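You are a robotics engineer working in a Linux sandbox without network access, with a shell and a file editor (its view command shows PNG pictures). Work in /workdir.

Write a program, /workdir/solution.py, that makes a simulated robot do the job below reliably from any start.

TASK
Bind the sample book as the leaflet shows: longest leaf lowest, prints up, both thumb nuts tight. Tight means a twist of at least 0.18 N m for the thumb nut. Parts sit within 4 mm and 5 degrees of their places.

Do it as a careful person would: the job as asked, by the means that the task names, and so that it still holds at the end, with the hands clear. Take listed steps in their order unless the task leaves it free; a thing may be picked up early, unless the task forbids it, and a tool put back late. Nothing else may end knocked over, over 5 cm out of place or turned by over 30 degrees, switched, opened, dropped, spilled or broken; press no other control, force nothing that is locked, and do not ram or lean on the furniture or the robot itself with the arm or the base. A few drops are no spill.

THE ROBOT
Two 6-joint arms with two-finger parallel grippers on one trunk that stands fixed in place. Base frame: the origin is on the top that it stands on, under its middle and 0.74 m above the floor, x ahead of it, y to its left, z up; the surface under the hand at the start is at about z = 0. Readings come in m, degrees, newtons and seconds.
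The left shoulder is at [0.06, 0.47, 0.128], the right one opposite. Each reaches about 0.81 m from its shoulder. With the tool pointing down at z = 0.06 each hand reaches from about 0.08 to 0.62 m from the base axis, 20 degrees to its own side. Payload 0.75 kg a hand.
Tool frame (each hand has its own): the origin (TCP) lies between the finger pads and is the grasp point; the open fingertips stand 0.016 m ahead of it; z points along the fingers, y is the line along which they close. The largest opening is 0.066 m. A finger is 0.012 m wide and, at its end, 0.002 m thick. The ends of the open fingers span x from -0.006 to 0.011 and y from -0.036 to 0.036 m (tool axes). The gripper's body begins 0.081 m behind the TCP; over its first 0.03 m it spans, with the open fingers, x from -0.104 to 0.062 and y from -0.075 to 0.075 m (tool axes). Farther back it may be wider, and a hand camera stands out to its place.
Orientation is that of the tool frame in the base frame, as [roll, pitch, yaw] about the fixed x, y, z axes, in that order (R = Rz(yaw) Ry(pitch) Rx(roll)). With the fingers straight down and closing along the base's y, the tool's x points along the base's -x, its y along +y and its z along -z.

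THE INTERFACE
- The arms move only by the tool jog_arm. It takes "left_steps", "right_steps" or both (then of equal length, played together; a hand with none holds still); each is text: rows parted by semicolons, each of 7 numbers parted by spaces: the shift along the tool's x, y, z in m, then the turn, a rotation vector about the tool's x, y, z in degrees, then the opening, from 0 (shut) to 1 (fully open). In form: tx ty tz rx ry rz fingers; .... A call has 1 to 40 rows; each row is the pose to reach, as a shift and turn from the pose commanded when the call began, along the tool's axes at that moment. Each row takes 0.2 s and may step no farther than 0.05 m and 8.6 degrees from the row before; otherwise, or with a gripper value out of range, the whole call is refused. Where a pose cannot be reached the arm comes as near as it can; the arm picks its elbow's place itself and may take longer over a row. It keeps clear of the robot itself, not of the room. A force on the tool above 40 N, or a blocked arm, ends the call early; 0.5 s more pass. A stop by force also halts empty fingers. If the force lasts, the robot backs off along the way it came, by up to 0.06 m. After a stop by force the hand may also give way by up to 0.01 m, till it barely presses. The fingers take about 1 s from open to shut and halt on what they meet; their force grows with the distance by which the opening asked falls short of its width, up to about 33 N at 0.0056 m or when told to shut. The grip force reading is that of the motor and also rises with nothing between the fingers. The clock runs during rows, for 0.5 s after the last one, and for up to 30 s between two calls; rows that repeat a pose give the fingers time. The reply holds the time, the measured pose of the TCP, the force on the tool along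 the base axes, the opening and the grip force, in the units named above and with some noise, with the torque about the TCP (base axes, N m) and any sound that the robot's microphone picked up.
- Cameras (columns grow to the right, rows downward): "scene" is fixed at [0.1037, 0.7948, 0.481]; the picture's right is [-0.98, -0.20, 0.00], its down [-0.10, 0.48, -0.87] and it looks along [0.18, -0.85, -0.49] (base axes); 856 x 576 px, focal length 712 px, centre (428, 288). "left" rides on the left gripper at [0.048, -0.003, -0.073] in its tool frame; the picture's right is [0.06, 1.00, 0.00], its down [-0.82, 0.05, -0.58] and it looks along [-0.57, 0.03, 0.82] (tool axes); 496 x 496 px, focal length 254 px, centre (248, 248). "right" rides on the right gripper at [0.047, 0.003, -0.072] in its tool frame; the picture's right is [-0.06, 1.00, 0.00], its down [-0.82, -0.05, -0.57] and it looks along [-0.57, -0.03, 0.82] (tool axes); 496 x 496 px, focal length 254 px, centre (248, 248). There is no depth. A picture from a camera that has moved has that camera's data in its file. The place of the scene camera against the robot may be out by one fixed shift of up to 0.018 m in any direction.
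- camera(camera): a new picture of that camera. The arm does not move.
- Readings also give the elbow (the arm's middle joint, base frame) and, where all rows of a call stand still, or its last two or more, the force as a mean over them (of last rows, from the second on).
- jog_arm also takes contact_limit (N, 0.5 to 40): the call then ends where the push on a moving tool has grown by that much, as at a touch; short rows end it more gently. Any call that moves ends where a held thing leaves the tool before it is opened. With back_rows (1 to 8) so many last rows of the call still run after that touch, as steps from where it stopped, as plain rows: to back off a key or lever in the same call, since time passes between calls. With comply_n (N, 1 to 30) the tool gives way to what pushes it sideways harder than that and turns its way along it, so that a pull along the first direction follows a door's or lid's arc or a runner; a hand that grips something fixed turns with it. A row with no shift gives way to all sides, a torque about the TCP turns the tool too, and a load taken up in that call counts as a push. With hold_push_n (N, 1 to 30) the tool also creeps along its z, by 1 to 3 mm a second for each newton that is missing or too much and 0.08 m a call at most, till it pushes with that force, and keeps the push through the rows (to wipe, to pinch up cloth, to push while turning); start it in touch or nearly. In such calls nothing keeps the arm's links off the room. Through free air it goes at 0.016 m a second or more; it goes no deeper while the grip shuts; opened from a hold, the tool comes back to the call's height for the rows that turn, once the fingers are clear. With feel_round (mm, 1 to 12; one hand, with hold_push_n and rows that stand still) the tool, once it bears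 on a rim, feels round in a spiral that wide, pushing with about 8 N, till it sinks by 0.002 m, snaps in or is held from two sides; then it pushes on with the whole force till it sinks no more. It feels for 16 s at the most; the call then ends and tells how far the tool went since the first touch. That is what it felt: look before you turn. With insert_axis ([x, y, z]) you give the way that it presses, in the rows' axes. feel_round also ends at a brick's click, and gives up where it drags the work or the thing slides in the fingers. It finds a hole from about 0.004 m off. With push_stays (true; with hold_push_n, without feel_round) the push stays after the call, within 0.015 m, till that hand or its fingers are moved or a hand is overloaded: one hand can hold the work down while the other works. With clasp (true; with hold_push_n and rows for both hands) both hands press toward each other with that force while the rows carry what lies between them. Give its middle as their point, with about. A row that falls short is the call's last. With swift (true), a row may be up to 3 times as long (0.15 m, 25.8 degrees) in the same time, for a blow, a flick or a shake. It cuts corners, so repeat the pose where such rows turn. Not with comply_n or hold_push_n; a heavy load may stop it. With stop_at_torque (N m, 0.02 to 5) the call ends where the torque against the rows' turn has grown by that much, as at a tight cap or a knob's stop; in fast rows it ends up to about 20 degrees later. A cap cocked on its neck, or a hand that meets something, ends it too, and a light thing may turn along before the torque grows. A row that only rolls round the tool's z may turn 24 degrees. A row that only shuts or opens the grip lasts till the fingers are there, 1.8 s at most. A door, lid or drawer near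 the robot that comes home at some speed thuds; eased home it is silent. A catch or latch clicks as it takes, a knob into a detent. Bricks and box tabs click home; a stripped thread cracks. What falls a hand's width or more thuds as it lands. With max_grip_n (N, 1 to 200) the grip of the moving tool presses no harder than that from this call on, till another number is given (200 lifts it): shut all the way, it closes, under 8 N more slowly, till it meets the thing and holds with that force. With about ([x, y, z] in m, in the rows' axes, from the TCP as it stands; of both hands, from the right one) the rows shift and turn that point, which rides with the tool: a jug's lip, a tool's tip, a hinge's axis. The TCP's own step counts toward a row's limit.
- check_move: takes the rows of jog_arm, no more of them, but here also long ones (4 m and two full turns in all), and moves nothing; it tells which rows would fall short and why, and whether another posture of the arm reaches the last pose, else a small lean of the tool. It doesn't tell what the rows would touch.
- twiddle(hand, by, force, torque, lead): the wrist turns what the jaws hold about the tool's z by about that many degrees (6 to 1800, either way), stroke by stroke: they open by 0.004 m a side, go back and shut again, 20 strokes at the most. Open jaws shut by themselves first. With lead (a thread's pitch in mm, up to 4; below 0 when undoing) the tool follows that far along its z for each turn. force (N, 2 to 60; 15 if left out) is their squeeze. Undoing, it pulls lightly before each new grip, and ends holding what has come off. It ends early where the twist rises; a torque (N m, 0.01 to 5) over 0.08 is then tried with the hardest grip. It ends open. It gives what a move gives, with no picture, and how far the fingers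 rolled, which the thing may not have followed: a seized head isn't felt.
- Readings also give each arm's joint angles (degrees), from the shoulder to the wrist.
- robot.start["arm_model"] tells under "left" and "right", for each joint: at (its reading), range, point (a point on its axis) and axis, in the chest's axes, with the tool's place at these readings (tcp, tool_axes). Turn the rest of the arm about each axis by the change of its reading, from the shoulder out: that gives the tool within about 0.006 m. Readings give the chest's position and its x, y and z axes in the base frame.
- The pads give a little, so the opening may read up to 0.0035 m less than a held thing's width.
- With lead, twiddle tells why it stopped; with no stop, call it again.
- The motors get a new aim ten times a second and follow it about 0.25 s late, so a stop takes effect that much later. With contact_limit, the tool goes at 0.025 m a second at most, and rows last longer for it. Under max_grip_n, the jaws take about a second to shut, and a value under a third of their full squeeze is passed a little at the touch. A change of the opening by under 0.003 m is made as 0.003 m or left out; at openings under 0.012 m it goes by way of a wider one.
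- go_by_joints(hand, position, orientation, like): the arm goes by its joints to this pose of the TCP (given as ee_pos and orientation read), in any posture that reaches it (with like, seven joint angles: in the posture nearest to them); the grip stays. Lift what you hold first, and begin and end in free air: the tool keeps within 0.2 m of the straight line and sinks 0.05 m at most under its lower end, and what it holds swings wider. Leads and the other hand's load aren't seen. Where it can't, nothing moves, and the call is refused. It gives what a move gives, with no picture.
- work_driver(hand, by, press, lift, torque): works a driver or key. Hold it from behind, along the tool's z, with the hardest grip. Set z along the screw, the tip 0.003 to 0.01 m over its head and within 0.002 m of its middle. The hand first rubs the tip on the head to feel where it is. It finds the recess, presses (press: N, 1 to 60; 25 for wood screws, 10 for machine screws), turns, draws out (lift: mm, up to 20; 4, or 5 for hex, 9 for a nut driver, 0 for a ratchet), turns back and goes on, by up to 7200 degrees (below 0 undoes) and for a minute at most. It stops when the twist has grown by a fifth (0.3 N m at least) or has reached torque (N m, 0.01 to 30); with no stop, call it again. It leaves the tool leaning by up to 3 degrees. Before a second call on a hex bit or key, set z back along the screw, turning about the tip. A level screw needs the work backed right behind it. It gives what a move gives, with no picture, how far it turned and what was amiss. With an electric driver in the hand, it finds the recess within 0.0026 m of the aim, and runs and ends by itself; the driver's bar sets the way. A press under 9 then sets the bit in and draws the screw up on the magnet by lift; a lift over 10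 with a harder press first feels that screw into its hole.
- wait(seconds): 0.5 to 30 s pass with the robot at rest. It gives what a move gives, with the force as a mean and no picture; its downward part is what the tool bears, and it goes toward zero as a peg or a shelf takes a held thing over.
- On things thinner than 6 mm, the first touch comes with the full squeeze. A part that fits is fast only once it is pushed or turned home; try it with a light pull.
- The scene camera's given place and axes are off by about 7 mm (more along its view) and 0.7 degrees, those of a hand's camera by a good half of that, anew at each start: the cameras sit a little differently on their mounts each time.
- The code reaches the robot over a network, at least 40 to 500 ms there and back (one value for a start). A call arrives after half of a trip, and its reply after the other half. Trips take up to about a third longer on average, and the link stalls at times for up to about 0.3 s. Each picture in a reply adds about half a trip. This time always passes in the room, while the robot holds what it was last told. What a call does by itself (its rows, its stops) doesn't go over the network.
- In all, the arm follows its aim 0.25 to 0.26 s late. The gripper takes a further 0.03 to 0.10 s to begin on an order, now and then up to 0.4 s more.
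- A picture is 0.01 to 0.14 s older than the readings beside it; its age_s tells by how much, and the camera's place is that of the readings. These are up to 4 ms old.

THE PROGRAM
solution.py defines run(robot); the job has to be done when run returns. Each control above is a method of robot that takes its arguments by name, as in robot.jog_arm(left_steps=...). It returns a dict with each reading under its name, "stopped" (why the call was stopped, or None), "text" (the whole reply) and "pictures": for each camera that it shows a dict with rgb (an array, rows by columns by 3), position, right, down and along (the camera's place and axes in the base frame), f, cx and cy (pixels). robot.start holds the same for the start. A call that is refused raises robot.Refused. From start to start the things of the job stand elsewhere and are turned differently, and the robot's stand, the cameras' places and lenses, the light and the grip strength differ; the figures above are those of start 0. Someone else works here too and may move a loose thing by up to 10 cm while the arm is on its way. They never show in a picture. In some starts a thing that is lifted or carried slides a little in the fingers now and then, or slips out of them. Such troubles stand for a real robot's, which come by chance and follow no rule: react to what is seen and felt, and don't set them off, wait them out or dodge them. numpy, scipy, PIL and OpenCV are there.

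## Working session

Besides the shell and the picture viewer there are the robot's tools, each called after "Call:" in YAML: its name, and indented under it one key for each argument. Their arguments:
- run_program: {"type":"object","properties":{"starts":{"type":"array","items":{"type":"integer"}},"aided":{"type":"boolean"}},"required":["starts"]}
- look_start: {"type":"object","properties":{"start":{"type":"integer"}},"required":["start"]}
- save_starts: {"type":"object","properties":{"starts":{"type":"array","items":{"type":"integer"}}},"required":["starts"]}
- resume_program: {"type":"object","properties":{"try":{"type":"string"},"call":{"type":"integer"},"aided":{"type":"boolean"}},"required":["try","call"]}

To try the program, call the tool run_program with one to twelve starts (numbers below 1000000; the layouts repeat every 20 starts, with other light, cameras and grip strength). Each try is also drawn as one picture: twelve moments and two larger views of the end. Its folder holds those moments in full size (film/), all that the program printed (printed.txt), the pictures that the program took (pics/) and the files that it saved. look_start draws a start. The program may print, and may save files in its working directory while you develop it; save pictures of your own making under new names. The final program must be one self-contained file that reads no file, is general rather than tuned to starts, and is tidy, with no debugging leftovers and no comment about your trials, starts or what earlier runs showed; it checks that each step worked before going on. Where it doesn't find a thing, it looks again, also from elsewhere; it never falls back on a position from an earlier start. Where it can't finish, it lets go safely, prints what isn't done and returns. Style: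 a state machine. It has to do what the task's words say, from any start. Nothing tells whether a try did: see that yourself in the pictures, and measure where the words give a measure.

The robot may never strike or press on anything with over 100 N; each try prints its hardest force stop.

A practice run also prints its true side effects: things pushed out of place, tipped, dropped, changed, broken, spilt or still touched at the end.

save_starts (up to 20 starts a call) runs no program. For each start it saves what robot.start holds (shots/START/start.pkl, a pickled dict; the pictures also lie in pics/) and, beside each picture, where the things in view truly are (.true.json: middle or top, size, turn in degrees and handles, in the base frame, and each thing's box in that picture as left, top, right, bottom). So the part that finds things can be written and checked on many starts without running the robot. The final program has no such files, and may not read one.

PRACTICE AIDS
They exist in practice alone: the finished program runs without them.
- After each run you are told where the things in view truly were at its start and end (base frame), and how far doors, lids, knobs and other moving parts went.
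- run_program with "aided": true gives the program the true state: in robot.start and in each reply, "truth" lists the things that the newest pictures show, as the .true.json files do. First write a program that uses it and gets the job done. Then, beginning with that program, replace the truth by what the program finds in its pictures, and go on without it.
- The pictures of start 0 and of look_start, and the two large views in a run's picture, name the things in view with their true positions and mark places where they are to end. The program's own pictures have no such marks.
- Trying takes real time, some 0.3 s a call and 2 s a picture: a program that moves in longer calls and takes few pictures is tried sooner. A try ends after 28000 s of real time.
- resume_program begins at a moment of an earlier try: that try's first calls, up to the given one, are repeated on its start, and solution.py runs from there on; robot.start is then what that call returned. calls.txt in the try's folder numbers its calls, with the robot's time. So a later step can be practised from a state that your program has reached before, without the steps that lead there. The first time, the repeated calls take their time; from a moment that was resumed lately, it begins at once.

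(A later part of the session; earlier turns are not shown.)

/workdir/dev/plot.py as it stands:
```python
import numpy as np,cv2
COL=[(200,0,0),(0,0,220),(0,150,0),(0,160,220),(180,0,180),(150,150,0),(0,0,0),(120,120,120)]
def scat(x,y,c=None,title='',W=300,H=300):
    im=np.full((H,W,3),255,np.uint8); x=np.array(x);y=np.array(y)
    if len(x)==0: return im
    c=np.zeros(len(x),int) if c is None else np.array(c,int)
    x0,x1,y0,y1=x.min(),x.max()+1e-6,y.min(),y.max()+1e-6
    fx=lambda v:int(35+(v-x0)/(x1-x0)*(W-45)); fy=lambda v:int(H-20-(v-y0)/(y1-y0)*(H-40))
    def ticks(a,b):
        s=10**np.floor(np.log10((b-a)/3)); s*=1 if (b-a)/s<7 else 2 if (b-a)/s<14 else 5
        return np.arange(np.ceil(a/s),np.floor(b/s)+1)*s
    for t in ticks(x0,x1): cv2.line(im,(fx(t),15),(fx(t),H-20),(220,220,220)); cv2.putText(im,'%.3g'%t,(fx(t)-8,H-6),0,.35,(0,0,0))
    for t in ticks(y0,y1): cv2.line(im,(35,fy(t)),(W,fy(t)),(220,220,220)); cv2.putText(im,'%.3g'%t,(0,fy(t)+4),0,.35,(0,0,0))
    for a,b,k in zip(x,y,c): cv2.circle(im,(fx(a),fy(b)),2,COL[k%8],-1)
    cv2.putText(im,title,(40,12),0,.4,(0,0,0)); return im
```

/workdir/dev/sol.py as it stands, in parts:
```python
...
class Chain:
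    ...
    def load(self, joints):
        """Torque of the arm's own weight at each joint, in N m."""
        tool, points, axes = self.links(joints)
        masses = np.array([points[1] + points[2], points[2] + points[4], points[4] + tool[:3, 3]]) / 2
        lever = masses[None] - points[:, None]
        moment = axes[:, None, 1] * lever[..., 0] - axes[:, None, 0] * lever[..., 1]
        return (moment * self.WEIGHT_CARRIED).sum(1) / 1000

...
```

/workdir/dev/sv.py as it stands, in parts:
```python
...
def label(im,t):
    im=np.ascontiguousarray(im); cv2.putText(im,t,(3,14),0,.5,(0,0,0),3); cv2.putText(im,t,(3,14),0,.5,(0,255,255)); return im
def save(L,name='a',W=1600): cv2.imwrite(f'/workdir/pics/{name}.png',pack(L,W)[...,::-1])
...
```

```bash
cd /workdir; cat src/e_scene.py dev/shim.py dev/c1.py dev/mk.py dev/ut.py dev/sv.py
```

```text
# ---------------------------------------------------------------- the things of the job

POST_LINE, POST_X, PIN_X = -92.0, 43.0, 15.0
POST_TOP, PIN_TOP = 56.6, 45.0
LEAF_LENGTHS = {"blue": 212, "red": 194, "green": 176, "purple": 158,
                "yellow": 140, "grey": 122, "pink": 104, "cream": 86}
RAIL_TOP = 14.0


class Solid:
    """A box, given by two corners in its own frame."""

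    def __init__(self, pose, low, high):
        self.pose, self.low, self.high = pose, np.array(low, float), np.array(high, float)

    def corners(self, pose=None, margin=0.0):
        return apply(self.pose if pose is None else pose, box_corners(self.low - margin, self.high + margin))

    def distance(self, points):
        local = apply(inverse(self.pose), points)
        gap = np.maximum(self.low - local, local - self.high)
        return np.linalg.norm(np.maximum(gap, 0), axis=-1) + np.minimum(gap.max(-1), 0)


class Part(Solid):
    """A loose part. Its origin lies in its underside, midway between its holes (x, y, radius)."""

    def __init__(self, kind, name, low, high, holes):
        super().__init__(None, low, high)
        self.kind, self.name, self.holes = kind, name, holes
        self.round = kind in ("collar", "nut")
        self.height, self.width = self.high[2], 2 * self.high[1]
        self.placed = False

    def outline(self, eye):
        """Strokes round the top face, round its holes and, of a round part, along its side as seen from eye."""
        (x0, y0, _), (x1, y1, top) = self.low, self.high
        holes = np.concatenate([arc(x, y, top, radius, 360, 0, 20 if self.round else 14) for x, y, radius in self.holes])
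        if not self.round:
            rim = strokes([(x0, y0, top), (x1, y0, top), (x1, y1, top), (x0, y1, top), (x0, y0, top)], 3)
            return rim, holes, np.empty((0, 2, 3))
        bearing = np.degrees(np.arctan2(eye[1], eye[0]))
        half = np.degrees(np.arccos(min(x1 / np.hypot(*eye[:2]), .99)))
        foot = arc(0, 0, 0, x1, bearing - half, bearing + half, 14)
        up = [0, 0, top]
        side = [strokes([foot[0, 0] + up, foot[0, 0]], 2.5), foot, strokes([foot[-1, 1], foot[-1, 1] + up], 2.5)]
        return arc(0, 0, top, x1, 0, 360, 40), holes, np.concatenate(side)

    def face(self, margin):
        """Points of the top face, at least margin away from its edges."""
        step = 1.0 if self.round else 2.0
        points = grid(*(np.arange(a + margin, b - margin + .01, step) for a, b in zip(self.low[:2], self.high[:2])),
                      self.height).reshape(-1, 3)
        keep = np.hypot(*points[:, :2].T) < (self.high[0] - margin if self.round else np.inf)
        for x, y, radius in self.holes:
            keep &= np.hypot(*(points[:, :2] - [x, y]).T) > radius + margin
        return points[keep]

    def fit(self, picture, pose, spread, free=None):
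        """Fits the part to a picture; rim and bore of the result tell how much of these was found."""
        rim, holes, side = self.outline(apply(inverse(pose), picture.camera[:3, 3]))
        fit = OutlineFit(picture, picture.free if free is None else free, np.concatenate([rim, holes, side]),
                         self.face({"leaf": 4, "bar": 3}.get(self.kind, 1.5)), pose, spread)
        fit.rim, fit.bore = fit.share(slice(len(rim))), fit.share(slice(len(rim), len(rim) + len(holes)))
        fit.in_view = fit.seen[:len(rim) + len(holes)].mean()
        return fit


def make_parts():
    """All loose parts, in the order in which they go on."""
    pins = [(0, y, 3.3) for y in (-PIN_X, PIN_X)]
    leaves = [Part("leaf", colour, (14 - length, -27, 0), (14, 27, 3), pins) for colour, length in LEAF_LENGTHS.items()]
    collars = [Part("collar", "collar", (-10, -10, 0), (10, 10, 25), [(0, 0, 4.45)]) for _ in range(2)]
    bar_holes = [(-POST_X, 0, 4.8), (-PIN_X, 0, 3.8), (PIN_X, 0, 3.8), (POST_X, 0, 4.8)]
    bar = Part("bar", "bar", (-56, -12, 0), (56, 12, 10), bar_holes)
    nuts = [Part("nut", "nut", (-13.85, -13.85, 0), (13.85, 13.85, 14), [(0, 0, 4.1)]) for _ in range(2)]
    return leaves + collars + [bar] + nuts


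def hand_points(opening):
    """Points on the fingers and the body of a hand, in the tool frame."""
    fingers = [(x, sign * (opening / 2 + y), FINGERTIP - up) for up in (0, 5, 10, 17, 25, 35, 48, 62, 78)
               for x in np.linspace(-1.4 - .37 * up, 8.6 + .2 * up, 3) for y in (.1 * up, 2.4 + .41 * up)
               for sign in (-1, 1)]
    body = [(x, y, z) for x in (-106, -60, -15, 30, 64) for y in (-76, -25, 25, 76) for z in (-80, -115)]
    camera = list(itertools.product((40, 85), (-30, 30), (-58, -100)))
    upper = list(itertools.product((-122, -20, 90), (-76, 76), (-140, -190)))
    return np.array(fingers + body + camera + upper)


class Scene:
    """What is known of the things on the table."""

    def __init__(self):
        self.parts = make_parts()
        self.posts = [Solid(shifted(x, POST_LINE), (-r, -r, BOARD_TOP), (r, r, top))
                      for reach, r, top in ((POST_X, 4, POST_TOP), (PIN_X, 2.5, PIN_TOP)) for x in (-reach, reach)]
        self.book = [Solid(np.eye(4), (-x, -y, 0), (x, y, z))
                     for x, y, z in ((58, 118, BOARD_TOP), (72, 90, 10), (40, 132, 10))]
        self.mast = self.leaflet = None

    def lying(self, but=None):
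        return [part for part in self.parts if part.pose is not None and part is not but]

    def clearance(self, points, but=None):
        """Least distance of the points from the table and all that stands on it."""
        low = points[points[:, 2] < POST_TOP + 40]
        gaps = [points[:, 2].min()] + [solid.distance(points).min() for solid in (self.mast, self.leaflet) if solid]
        if len(low):
            gaps += [solid.distance(low).min() for solid in self.book + self.posts + self.lying(but)]
        return min(gaps)


import pickle, time as _time, traceback
np.set_printoptions(suppress=True,linewidth=170,precision=2)
class Rec:
    """records all replies"""
    def __init__(s,robot):
        s._r=robot; s.start=robot.start; s.Refused=robot.Refused; s.n=0; s.f=open('calls.pkl','wb'); pickle.dump(('start',{},robot.start),s.f); s.truth=robot.start.get('truth'); s.last=robot.start
    def __getattr__(s,name):
        def call(**kw):
            r=getattr(s._r,name)(**kw); s.n+=1
            if r.get('pictures'): s.truth=r.get('truth')
            if 'time_s' in r and 'left_ee_pos' in r: s.last=r
            pickle.dump((name,kw,r),s.f); s.f.flush(); return r
        return call
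LOG=open('log.txt','w') if __name__!='sol' else None
def log(*a):
    print(*a,file=LOG,flush=True)
def travel(arm,goal):
    q=arm.solve(goal)
    if q is None: log('unreachable',goal[:3,3]); return False
    arm.follow([q]); return True
def run(robot):
    r=Rec(robot); arms={s:Arm(r,s) for s in('left','right')}; sg={'left':1,'right':-1}; shots=[]; T={}
    def snap(a,tag,extra=None):
        p=a.picture()
        for t in r.truth or []: T[(t['name'],tuple(t['centre']))]=t
        shots.append(dict(tag=tag,side=a.side,rgb=p.rgb.astype(np.uint8),camera=p.camera,joints=a.joints.copy(),width=a.width,state=a.calibration.state.copy(),truth=r.truth,extra=extra)); return p
    def park(a): travel(a,a.calibration.base@pointing_down(260,440*sg[a.side],250,180))
    for s in('left','right'): park(arms[s])
    for s,a in arms.items():
        g=sg[s]
        travel(a,pointing_down(255,g*150,230,90*g,10) ); p=snap(a,'first')
        cam,share=find_board(p); log(s,'share',share)
        d=cam@inverse(p.camera); yaw=yaw_of(d); sh=cam[:3,3]-apply(flat(0,0,0,yaw),p.camera[:3,3])
        a.calibration.state[0]=[0,0,yaw,sh[0],sh[1],0]
        a.calibration.observe_camera(cam,np.diag(np.square([.3,.3,.3,1.5,1.5,1.5])))
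        for (x,y,z,yaw,pitch) in [(0,g*30,140,90*g,15),(20,g*30,130,180,10),(-10,g*40,110,-90*g,10),(0,g*70,190,-120*g,20)]:
            if not travel(a,pointing_down(x,y,z,yaw,pitch)): continue
            p=snap(a,'book'); C=a.calibration.camera_covariance()
            cam,H,area=align_print(p,p.free,p.camera,C,2-BOARD_HALF,BOARD_HALF-2,(2.5,1.5,.8,.4))
            log(s,'book',area,untwist(cam@inverse(p.camera)),np.sqrt(np.diag(C)),np.sqrt(np.diag(np.linalg.inv(H+1e-9*np.eye(6)))))
            if area>3000: a.calibration.observe_camera(cam,np.linalg.inv(H)+np.diag(np.square([.03,.03,.03,.1,.1,.1]))); shots[-1]['camera']=cam
        log(a.calibration.state)
        B=a.calibration.base
        for (x,y,yaw,pitch) in [(300,130,-90,10),(230,170,180,15),(370,330,160,15),(280,380,90,10),(300,200,20,10)]:
            if travel(a,B@pointing_down(x,g*y,250,g*yaw,pitch)): snap(a,'survey')
        park(a)
    book=[t for k,t in T.items() if k[0]=='sample book back'][0]; O=np.array(book['centre'])*1e3; O[2]=0
    rng=np.random.default_rng(0)
    for s,a in arms.items():
        for k,t in sorted(T.items(),key=lambda kt:kt[1]['centre'][1]):
            c=np.array(t['centre'])*1e3
            if 'sample' in k[0] or (c[1]>0)!=(s=='left'): continue
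            top=t['foot_top_z'][1]*1e3; c=c-O
            if 'leaf' in k[0]:
                L=t['size'][0]*1e3; goals=[flat(c[0],c[1],0,t['yaw'])@pointing_down(L/2-14-40,0,75,0,pt)@shifted(-0,0,0) for pt in (15,0)]
            elif 'bar' in k[0]: goals=[pointing_down(c[0],c[1],70,t['yaw']+y,0) for y in(90,-90)]
            else: goals=[pointing_down(c[0],c[1],top+50,y,0) for y in rng.permutation([90,-90])]
            for goal in goals:
                if a.solve(goal) is None or (c[0]+O[0]>490) or np.hypot(*(c+O)[:2])<170: continue
                travel(a,shifted(z=70)@goal); a.line(goal); 
                snap(a,'hover',t); a.line(shifted(z=70)@goal,40); break
        park(a)
    pickle.dump((O,list(T.values()),shots,{s:a.calibration.state for s,a in arms.items()}),open('shots.pkl','wb'))
import sys,glob
parts=sorted(glob.glob('/workdir/src/[a-z]_*.py'))
code=''.join(open(p).read() for p in parts)
open('/workdir/dev/sol.py','w').write(code)
if len(sys.argv)>1:
    extra=''.join('\n\n'+open('/workdir/dev/'+a+'.py').read() for a in sys.argv[1:] if a!='final')
    open('/workdir/solution.py','w').write(code.rstrip('\n')+'\n'+extra)
from sol import *
from sv import *
import pickle,glob,time,sys
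np.set_printoptions(suppress=True,linewidth=170,precision=2)
def mkpic(s,mount=None):
    p=Picture(dict(rgb=s['rgb'],f=253.9,cx=248,cy=248),s['camera']); p.hide_fingers(s['camera']@inverse(CAMERA_MOUNTS[s['side']] if mount is None else mount),s['width']); return p
def part_of(t):
    P=make_parts(); n=t['name']
    for p in P:
        if p.name in n.split(): return p
def true_pose(t,O):
    p=part_of(t); c=np.array(t['centre'])*1e3-O; T=flat(c[0],c[1],t['foot_top_z'][0]*1e3,t['yaw']+(90 if p.kind=='bar' else 0))
    return T@shifted(-(p.low[0]+p.high[0])/2)
def draw(fit,size=260,pad=14,sel=None,text=''):
    p=fit.picture; uv=p.project(apply(fit.pose,fit.outline.mean(1))); u=uv[fit.seen] if fit.seen.any() else uv
    if sel is not None: u=u[sel]
    lo=np.clip(u.min(0)-pad,0,495); hi=np.clip(u.max(0)+pad,0,495); c=(lo+hi)/2; k=size/max((hi-lo).max(),20)
    M=np.array([[k,0,size/2-k*c[0]],[0,k,size/2-k*c[1]]]); im=cv2.warpAffine(p.rgb.astype(np.uint8),M,(size,size),flags=cv2.INTER_CUBIC)
    for q,s,h in zip(uv,fit.seen,fit.hit):
        if s: cv2.circle(im,tuple(int(v*16) for v in (M@np.r_[q,1])),14,(0,255,0) if h else (255,0,255),-1,16,4)
    return label(im,text)
import pickle,sys,numpy as np,cv2
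def pack(L,W=1600):
    o=np.zeros((4000,W,3),np.uint8); x=y=h=0
    for a in L:
        if x+a.shape[1]>W: x=0;y+=h;h=0
        o[y:y+a.shape[0],x:x+a.shape[1]]=a; x+=a.shape[1]+2; h=max(h,a.shape[0]+2)
    return o[:y+h]
def label(im,t):
    im=np.ascontiguousarray(im); cv2.putText(im,t,(3,14),0,.5,(0,0,0),3); cv2.putText(im,t,(3,14),0,.5,(0,255,255)); return im
def save(L,name='a',W=1600): cv2.imwrite(f'/workdir/pics/{name}.png',pack(L,W)[...,::-1])
if __name__=='__main__':
    O,T,shots,_=pickle.load(open(sys.argv[1]+'/shots.pkl','rb')); sc=float(sys.argv[2])
    save([label(cv2.resize(s['rgb'],None,fx=sc,fy=sc,interpolation=cv2.INTER_AREA),f"{i} {s['side'][0]} {s['tag']}") for i,s in enumerate(shots) if s['tag'] in sys.argv[3:]])
```

```bash
cd /workdir; cat dev/r1.py; cat dev/u4.py; ls runs runs/*|head -60; ls start0/pics shots | head -50; cat shots/0/pics/*scene.true.json | head -c 2500
```

```text
from sol import *
import pickle,glob,time
np.set_printoptions(suppress=True,linewidth=160,precision=1)
class R: pass
out=[]
for d in ['../runs/006_start2/']+[x[:-9] for x in sorted(glob.glob('../runs/009*/shots.pkl'))]:
    O,T,shots,_=pickle.load(open(d+'shots.pkl','rb')); r=R(); r.start=pickle.load(open(d+'calls.pkl','rb'))[2]
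    for h in('left','right'):
        a=Arm(r,h); K=a.calibration; S=[s for s in shots if s['side']==h]; msg=''
        def pic(s):
            a.joints=s['joints']; K.moved_to(s['joints']); p=Picture(dict(rgb=s['rgb'],f=253.9,cx=248,cy=248),K.camera(s['joints'])); p.hide_fingers(a.tool(),s['width']); return p
        for s in S:
            if s['tag'] not in('first','book','survey'): continue
            p=pic(s)
            if s['tag']!='survey':
                cam,share=find_board(p)
                if cam is None: msg+=' none'; continue
            if s['tag']=='first':
                yaw=yaw_of(cam@inverse(p.camera)); sh=cam[:3,3]-apply(flat(0,0,0,yaw),p.camera[:3,3]); K.state[0]=[0,0,yaw,sh[0],sh[1],0]
            C=K.camera_covariance()
            if s['tag']=='survey': cam=slide_onto_print(p,p.free,7); share=0
            cam,H,area=align_print(p,p.free,cam,C*4,2-BOARD_HALF,BOARD_HALF-2,(1.5,.8,.4))
            N=np.linalg.inv(H+1e-6*np.eye(6))+np.diag(np.square([.03,.03,.03,.1,.1,.1])); e=untwist(cam@inverse(K.camera(s['joints']))); m=np.sqrt(e@np.linalg.solve(C+N,e))
            msg+=' %s%.2f/%d/%.1f'%(s['tag'][0],share,area/1000,m)
            if area>4000 and m<8: K.observe_camera(cam,N)
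        print(d[-3:-1],h[0],msg,K.state[1],K.state[0,3:]+O)
        for s in S: K.state[4]=0; s['camera']=K.camera(s['joints'])
    out.append(dict(name=d[-3:-1],O=O,T=T,shots=shots))
pickle.dump(out,open('data1.pkl','wb'))
from ut import *
from plot import *
import plot
D=pickle.load(open('data1.pkl','rb')); rows=[]
names=list(LEAF_LENGTHS)+['bar','nut','collar','wood','board']
for d in D:
    for s in d['shots']:
        if s['tag'] not in('survey','first'): continue
        p=mkpic(s); px=p.rgb[p.free>0]; m=(px.max(1)<1.45*px.min(1))&(px.mean(1)>45)&(px.mean(1)<160); tb=np.median(px[m],0); wb=tb/tb.mean()
        def add(n,P):
            uv=p.project(P)[None]; f=sample(p.free,uv)[0]>.99
            if f.mean()>.6: c=sample(p.rgb,uv)[0][f]; rows.append((names.index(n),*c.mean(0),*(c.mean(0)/wb),tb.mean(),*wb,c.mean(1).std()))
        for t in d['T']:
            part=part_of(t)
            if part is not None: add(part.name,apply(true_pose(t,d['O']),part.face(2.5)))
        add('board',grid(np.arange(-50,50,3),np.arange(-70,100,3),14).reshape(-1,3))
        for y in(-300,300): add('wood',grid(np.arange(-2,2,1),np.arange(y-60,y+60,3),3).reshape(-1,3))
R=np.array(rows); print(R[:,8:11].mean(0),R[:,8:11].std(0),R[:,7].min(),R[:,7].max())
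cols=[(0,0,255),(255,0,0),(0,200,0),(150,0,200),(220,200,0),(120,120,120),(255,120,200),(0,0,0),(255,120,0),(0,200,200),(0,100,100),(150,100,50),(100,40,0)]
L=[]
for k in(1,4):
    im=np.full((790,790,3),255,np.uint8); c=R[:,k:k+3]; c=c/c.sum(1,keepdims=True); u=c[:,0]-c[:,1]; v=(c[:,0]+c[:,1])/2-c[:,2]
    f=lambda u,v:(int(250+u*1100),int(560-v*1200))
    for g in np.arange(-.2,.5,.1): cv2.line(im,f(g,-1),f(g,1),(220,220,220)); cv2.line(im,f(-1,g),f(1,g),(220,220,220)); cv2.putText(im,'%.1f'%g,f(g,-.18),0,.4,(0,0,0)); cv2.putText(im,'%.1f'%g,f(-.22,g),0,.4,(0,0,0))
    for a,b,n in zip(u,v,R[:,0]): cv2.circle(im,f(a,b),2,cols[int(n)],-1)
    for i,n in enumerate(names): cv2.putText(im,n,(700,20+i*16),0,.5,cols[i])
    L.append(im)
save(L)
for i,n in enumerate(names): r=R[R[:,0]==i]; print(n,len(r),np.percentile(r[:,4:7].mean(1)/r[:,7],[2,50,98]),np.percentile(r[:,11],[2,50,98]))
runs:
002_start1
003_start0
004_start0
005_start1
005_start12
005_start18
005_start4
006_start2
007_start2
008_start2
009_start21
009_start23
009_start25
009_start26
009_start27
009_start29
009_start30
009_start31
009_start32
009_start33
009_start37
009_start39

runs/002_start1:
pics

runs/003_start0:
calls.txt
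film
film.png
log.pkl
pics
printed.txt
solution.py

runs/004_start0:
calls.txt
film
film.png
log.pkl
pics
pred.pkl
printed.txt
solution.py
true.pkl
v

runs/005_start1:
calls.txt
film
film.png
log.pkl
pics
printed.txt
rec.pkl
solution.py

runs/005_start12:
calls.txt
shots:
0
1
10
11
12
13
14
15
16
17
18
19
2
3
4
5
6
7
8
9

start0/pics:
000_left.json
000_left.png
000_right.json
000_right.png
000_scene.json
000_scene.png
{"time_s": 0.0, "things": [{"name": "blue wave leaf", "centre": [0.376, 0.269, 0.016], "size": [0.212, 0.054, 0.003], "yaw": -84.0, "tilt": 0, "foot_top_z": [0.014, 0.017], "box": [218, 342, 325, 475]}, {"name": "red fern leaf", "centre": [0.211, -0.283, 0.016], "size": [0.194, 0.054, 0.003], "yaw": -93.0, "tilt": 0, "foot_top_z": [0.014, 0.017], "box": [466, 184, 511, 233]}, {"name": "green grass leaf", "centre": [0.22, 0.249, 0.016], "size": [0.176, 0.054, 0.003], "yaw": 91.0, "tilt": 0, "foot_top_z": [0.014, 0.017], "box": [383, 354, 464, 468]}, {"name": "purple vine leaf", "centre": [0.378, -0.266, 0.016], "size": [0.158, 0.054, 0.003], "yaw": -89.0, "tilt": 0, "foot_top_z": [0.014, 0.017], "box": [367, 185, 418, 225]}, {"name": "yellow lozenge leaf", "centre": [0.295, 0.215, 0.016], "size": [0.14, 0.054, 0.003], "yaw": -90.0, "tilt": 0, "foot_top_z": [0.014, 0.017], "box": [322, 340, 404, 423]}, {"name": "grey scroll leaf", "centre": [0.295, -0.395, 0.016], "size": [0.122, 0.054, 0.003], "yaw": -90.0, "tilt": 0, "foot_top_z": [0.014, 0.017], "box": [434, 167, 474, 194]}, {"name": "pink blossom leaf", "centre": [0.292, -0.253, 0.016], "size": [0.104, 0.054, 0.003], "yaw": 93.0, "tilt": 0, "foot_top_z": [0.014, 0.017], "box": [423, 197, 462, 225]}, {"name": "cream title leaf", "centre": [0.295, 0.361, 0.016], "size": [0.086, 0.054, 0.003], "yaw": -90.0,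 "tilt": 0, "foot_top_z": [0.014, 0.017], "box": [279, 437, 365, 512]}, {"name": "binding bar", "centre": [0.466, 0.114, 0.005], "size": [0.024, 0.112, 0.01], "yaw": 170.0, "tilt": 0, "foot_top_z": [0.0, 0.01], "box": [222, 297, 288, 351]}, {"name": "spacer collar", "centre": [0.354, -0.095, 0.012], "size": [0.02, 0.02, 0.025], "yaw": 103.0, "tilt": 0, "foot_top_z": [0.0, 0.025], "box": [376, 241, 390, 262]}, {"name": "spacer collar", "centre": [0.162, 0.059, 0.012], "size": [0.02, 0.02, 0.025], "yaw": -29.0, "tilt": 0, "foot_top_z": [0.0, 0.025], "box": [494, 305, 510, 330]}, {"name": "thumb nut", "centre": [0.483, -0.061, 0.007], "size": [0.028, 0.028, 0.014], "yaw": 174.0, "tilt": 0, "foot_top_z": [0.0, 0.014], "box": [283, 250, 303, 265]}, {"name": "sample book back", "centre": [0.255, -0.02, 0.028], "size": [0.236, 0.116, 0.057], "yaw": -90.0, "tilt": 0, "foot_top_z": [0.0, 0.057], "box": [377, 221, 492, 339]}, {"name": "sample book leaflet", "centre": [0.622, -0.043, 0.133], "size": [0.42, 0.193, 0.265], "yaw": -90.0, "tilt": 0, "foot_top_z": [0.0, 0.265], "box": [20, 48, 309, 344]}]}
```

View /workdir/start0/pics/000_scene.png

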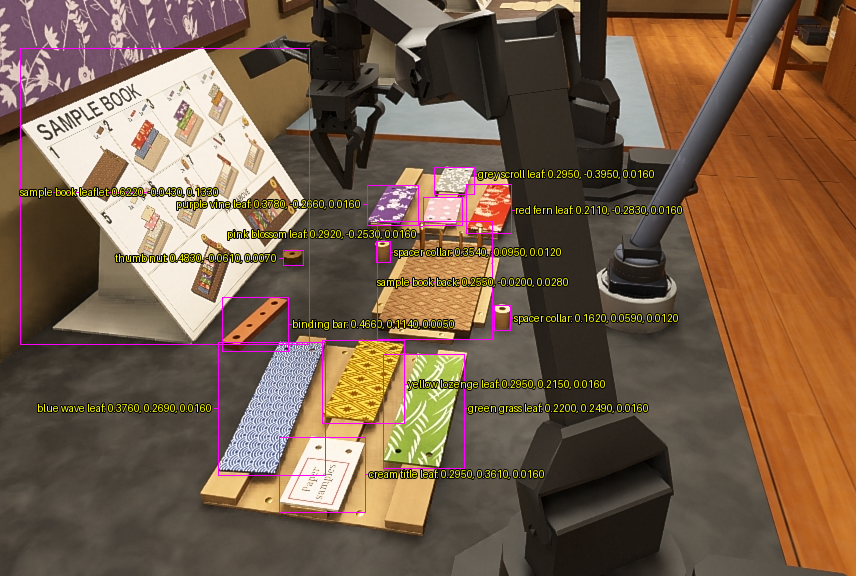

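```bash
cd /workdir/dev; export OMP_NUM_THREADS=1 OPENBLAS_NUM_THREADS=1; python3 mk.py; cat > v1.py <<'E'
from ut import *
D=pickle.load(open('data1.pkl','rb'))
d=D[int(sys.argv[1])]
print([(x['name'],x['O']) for x in D])
save([label(cv2.resize(s['rgb'],None,fx=.8,fy=.8,interpolation=cv2.INTER_AREA),f"{i} {s['side'][0]} {s['tag']}") for i,s in enumerate(d['shots']) if s['tag'] in('first','survey')])
E
python3 v1.py 3
```

```text
[('t2', array([255., -70.,   0.])), ('21', array([255., -20.,   0.])), ('23', array([305., -70.,   0.])), ('25', array([205., -20.,   0.])), ('27', array([305.,  30.,   0.])), ('29', array([205., -20.,   0.])), ('30', array([205.,  30.,   0.])), ('31', array([255., -70.,   0.])), ('33', array([255.,  30.,   0.]))]
```

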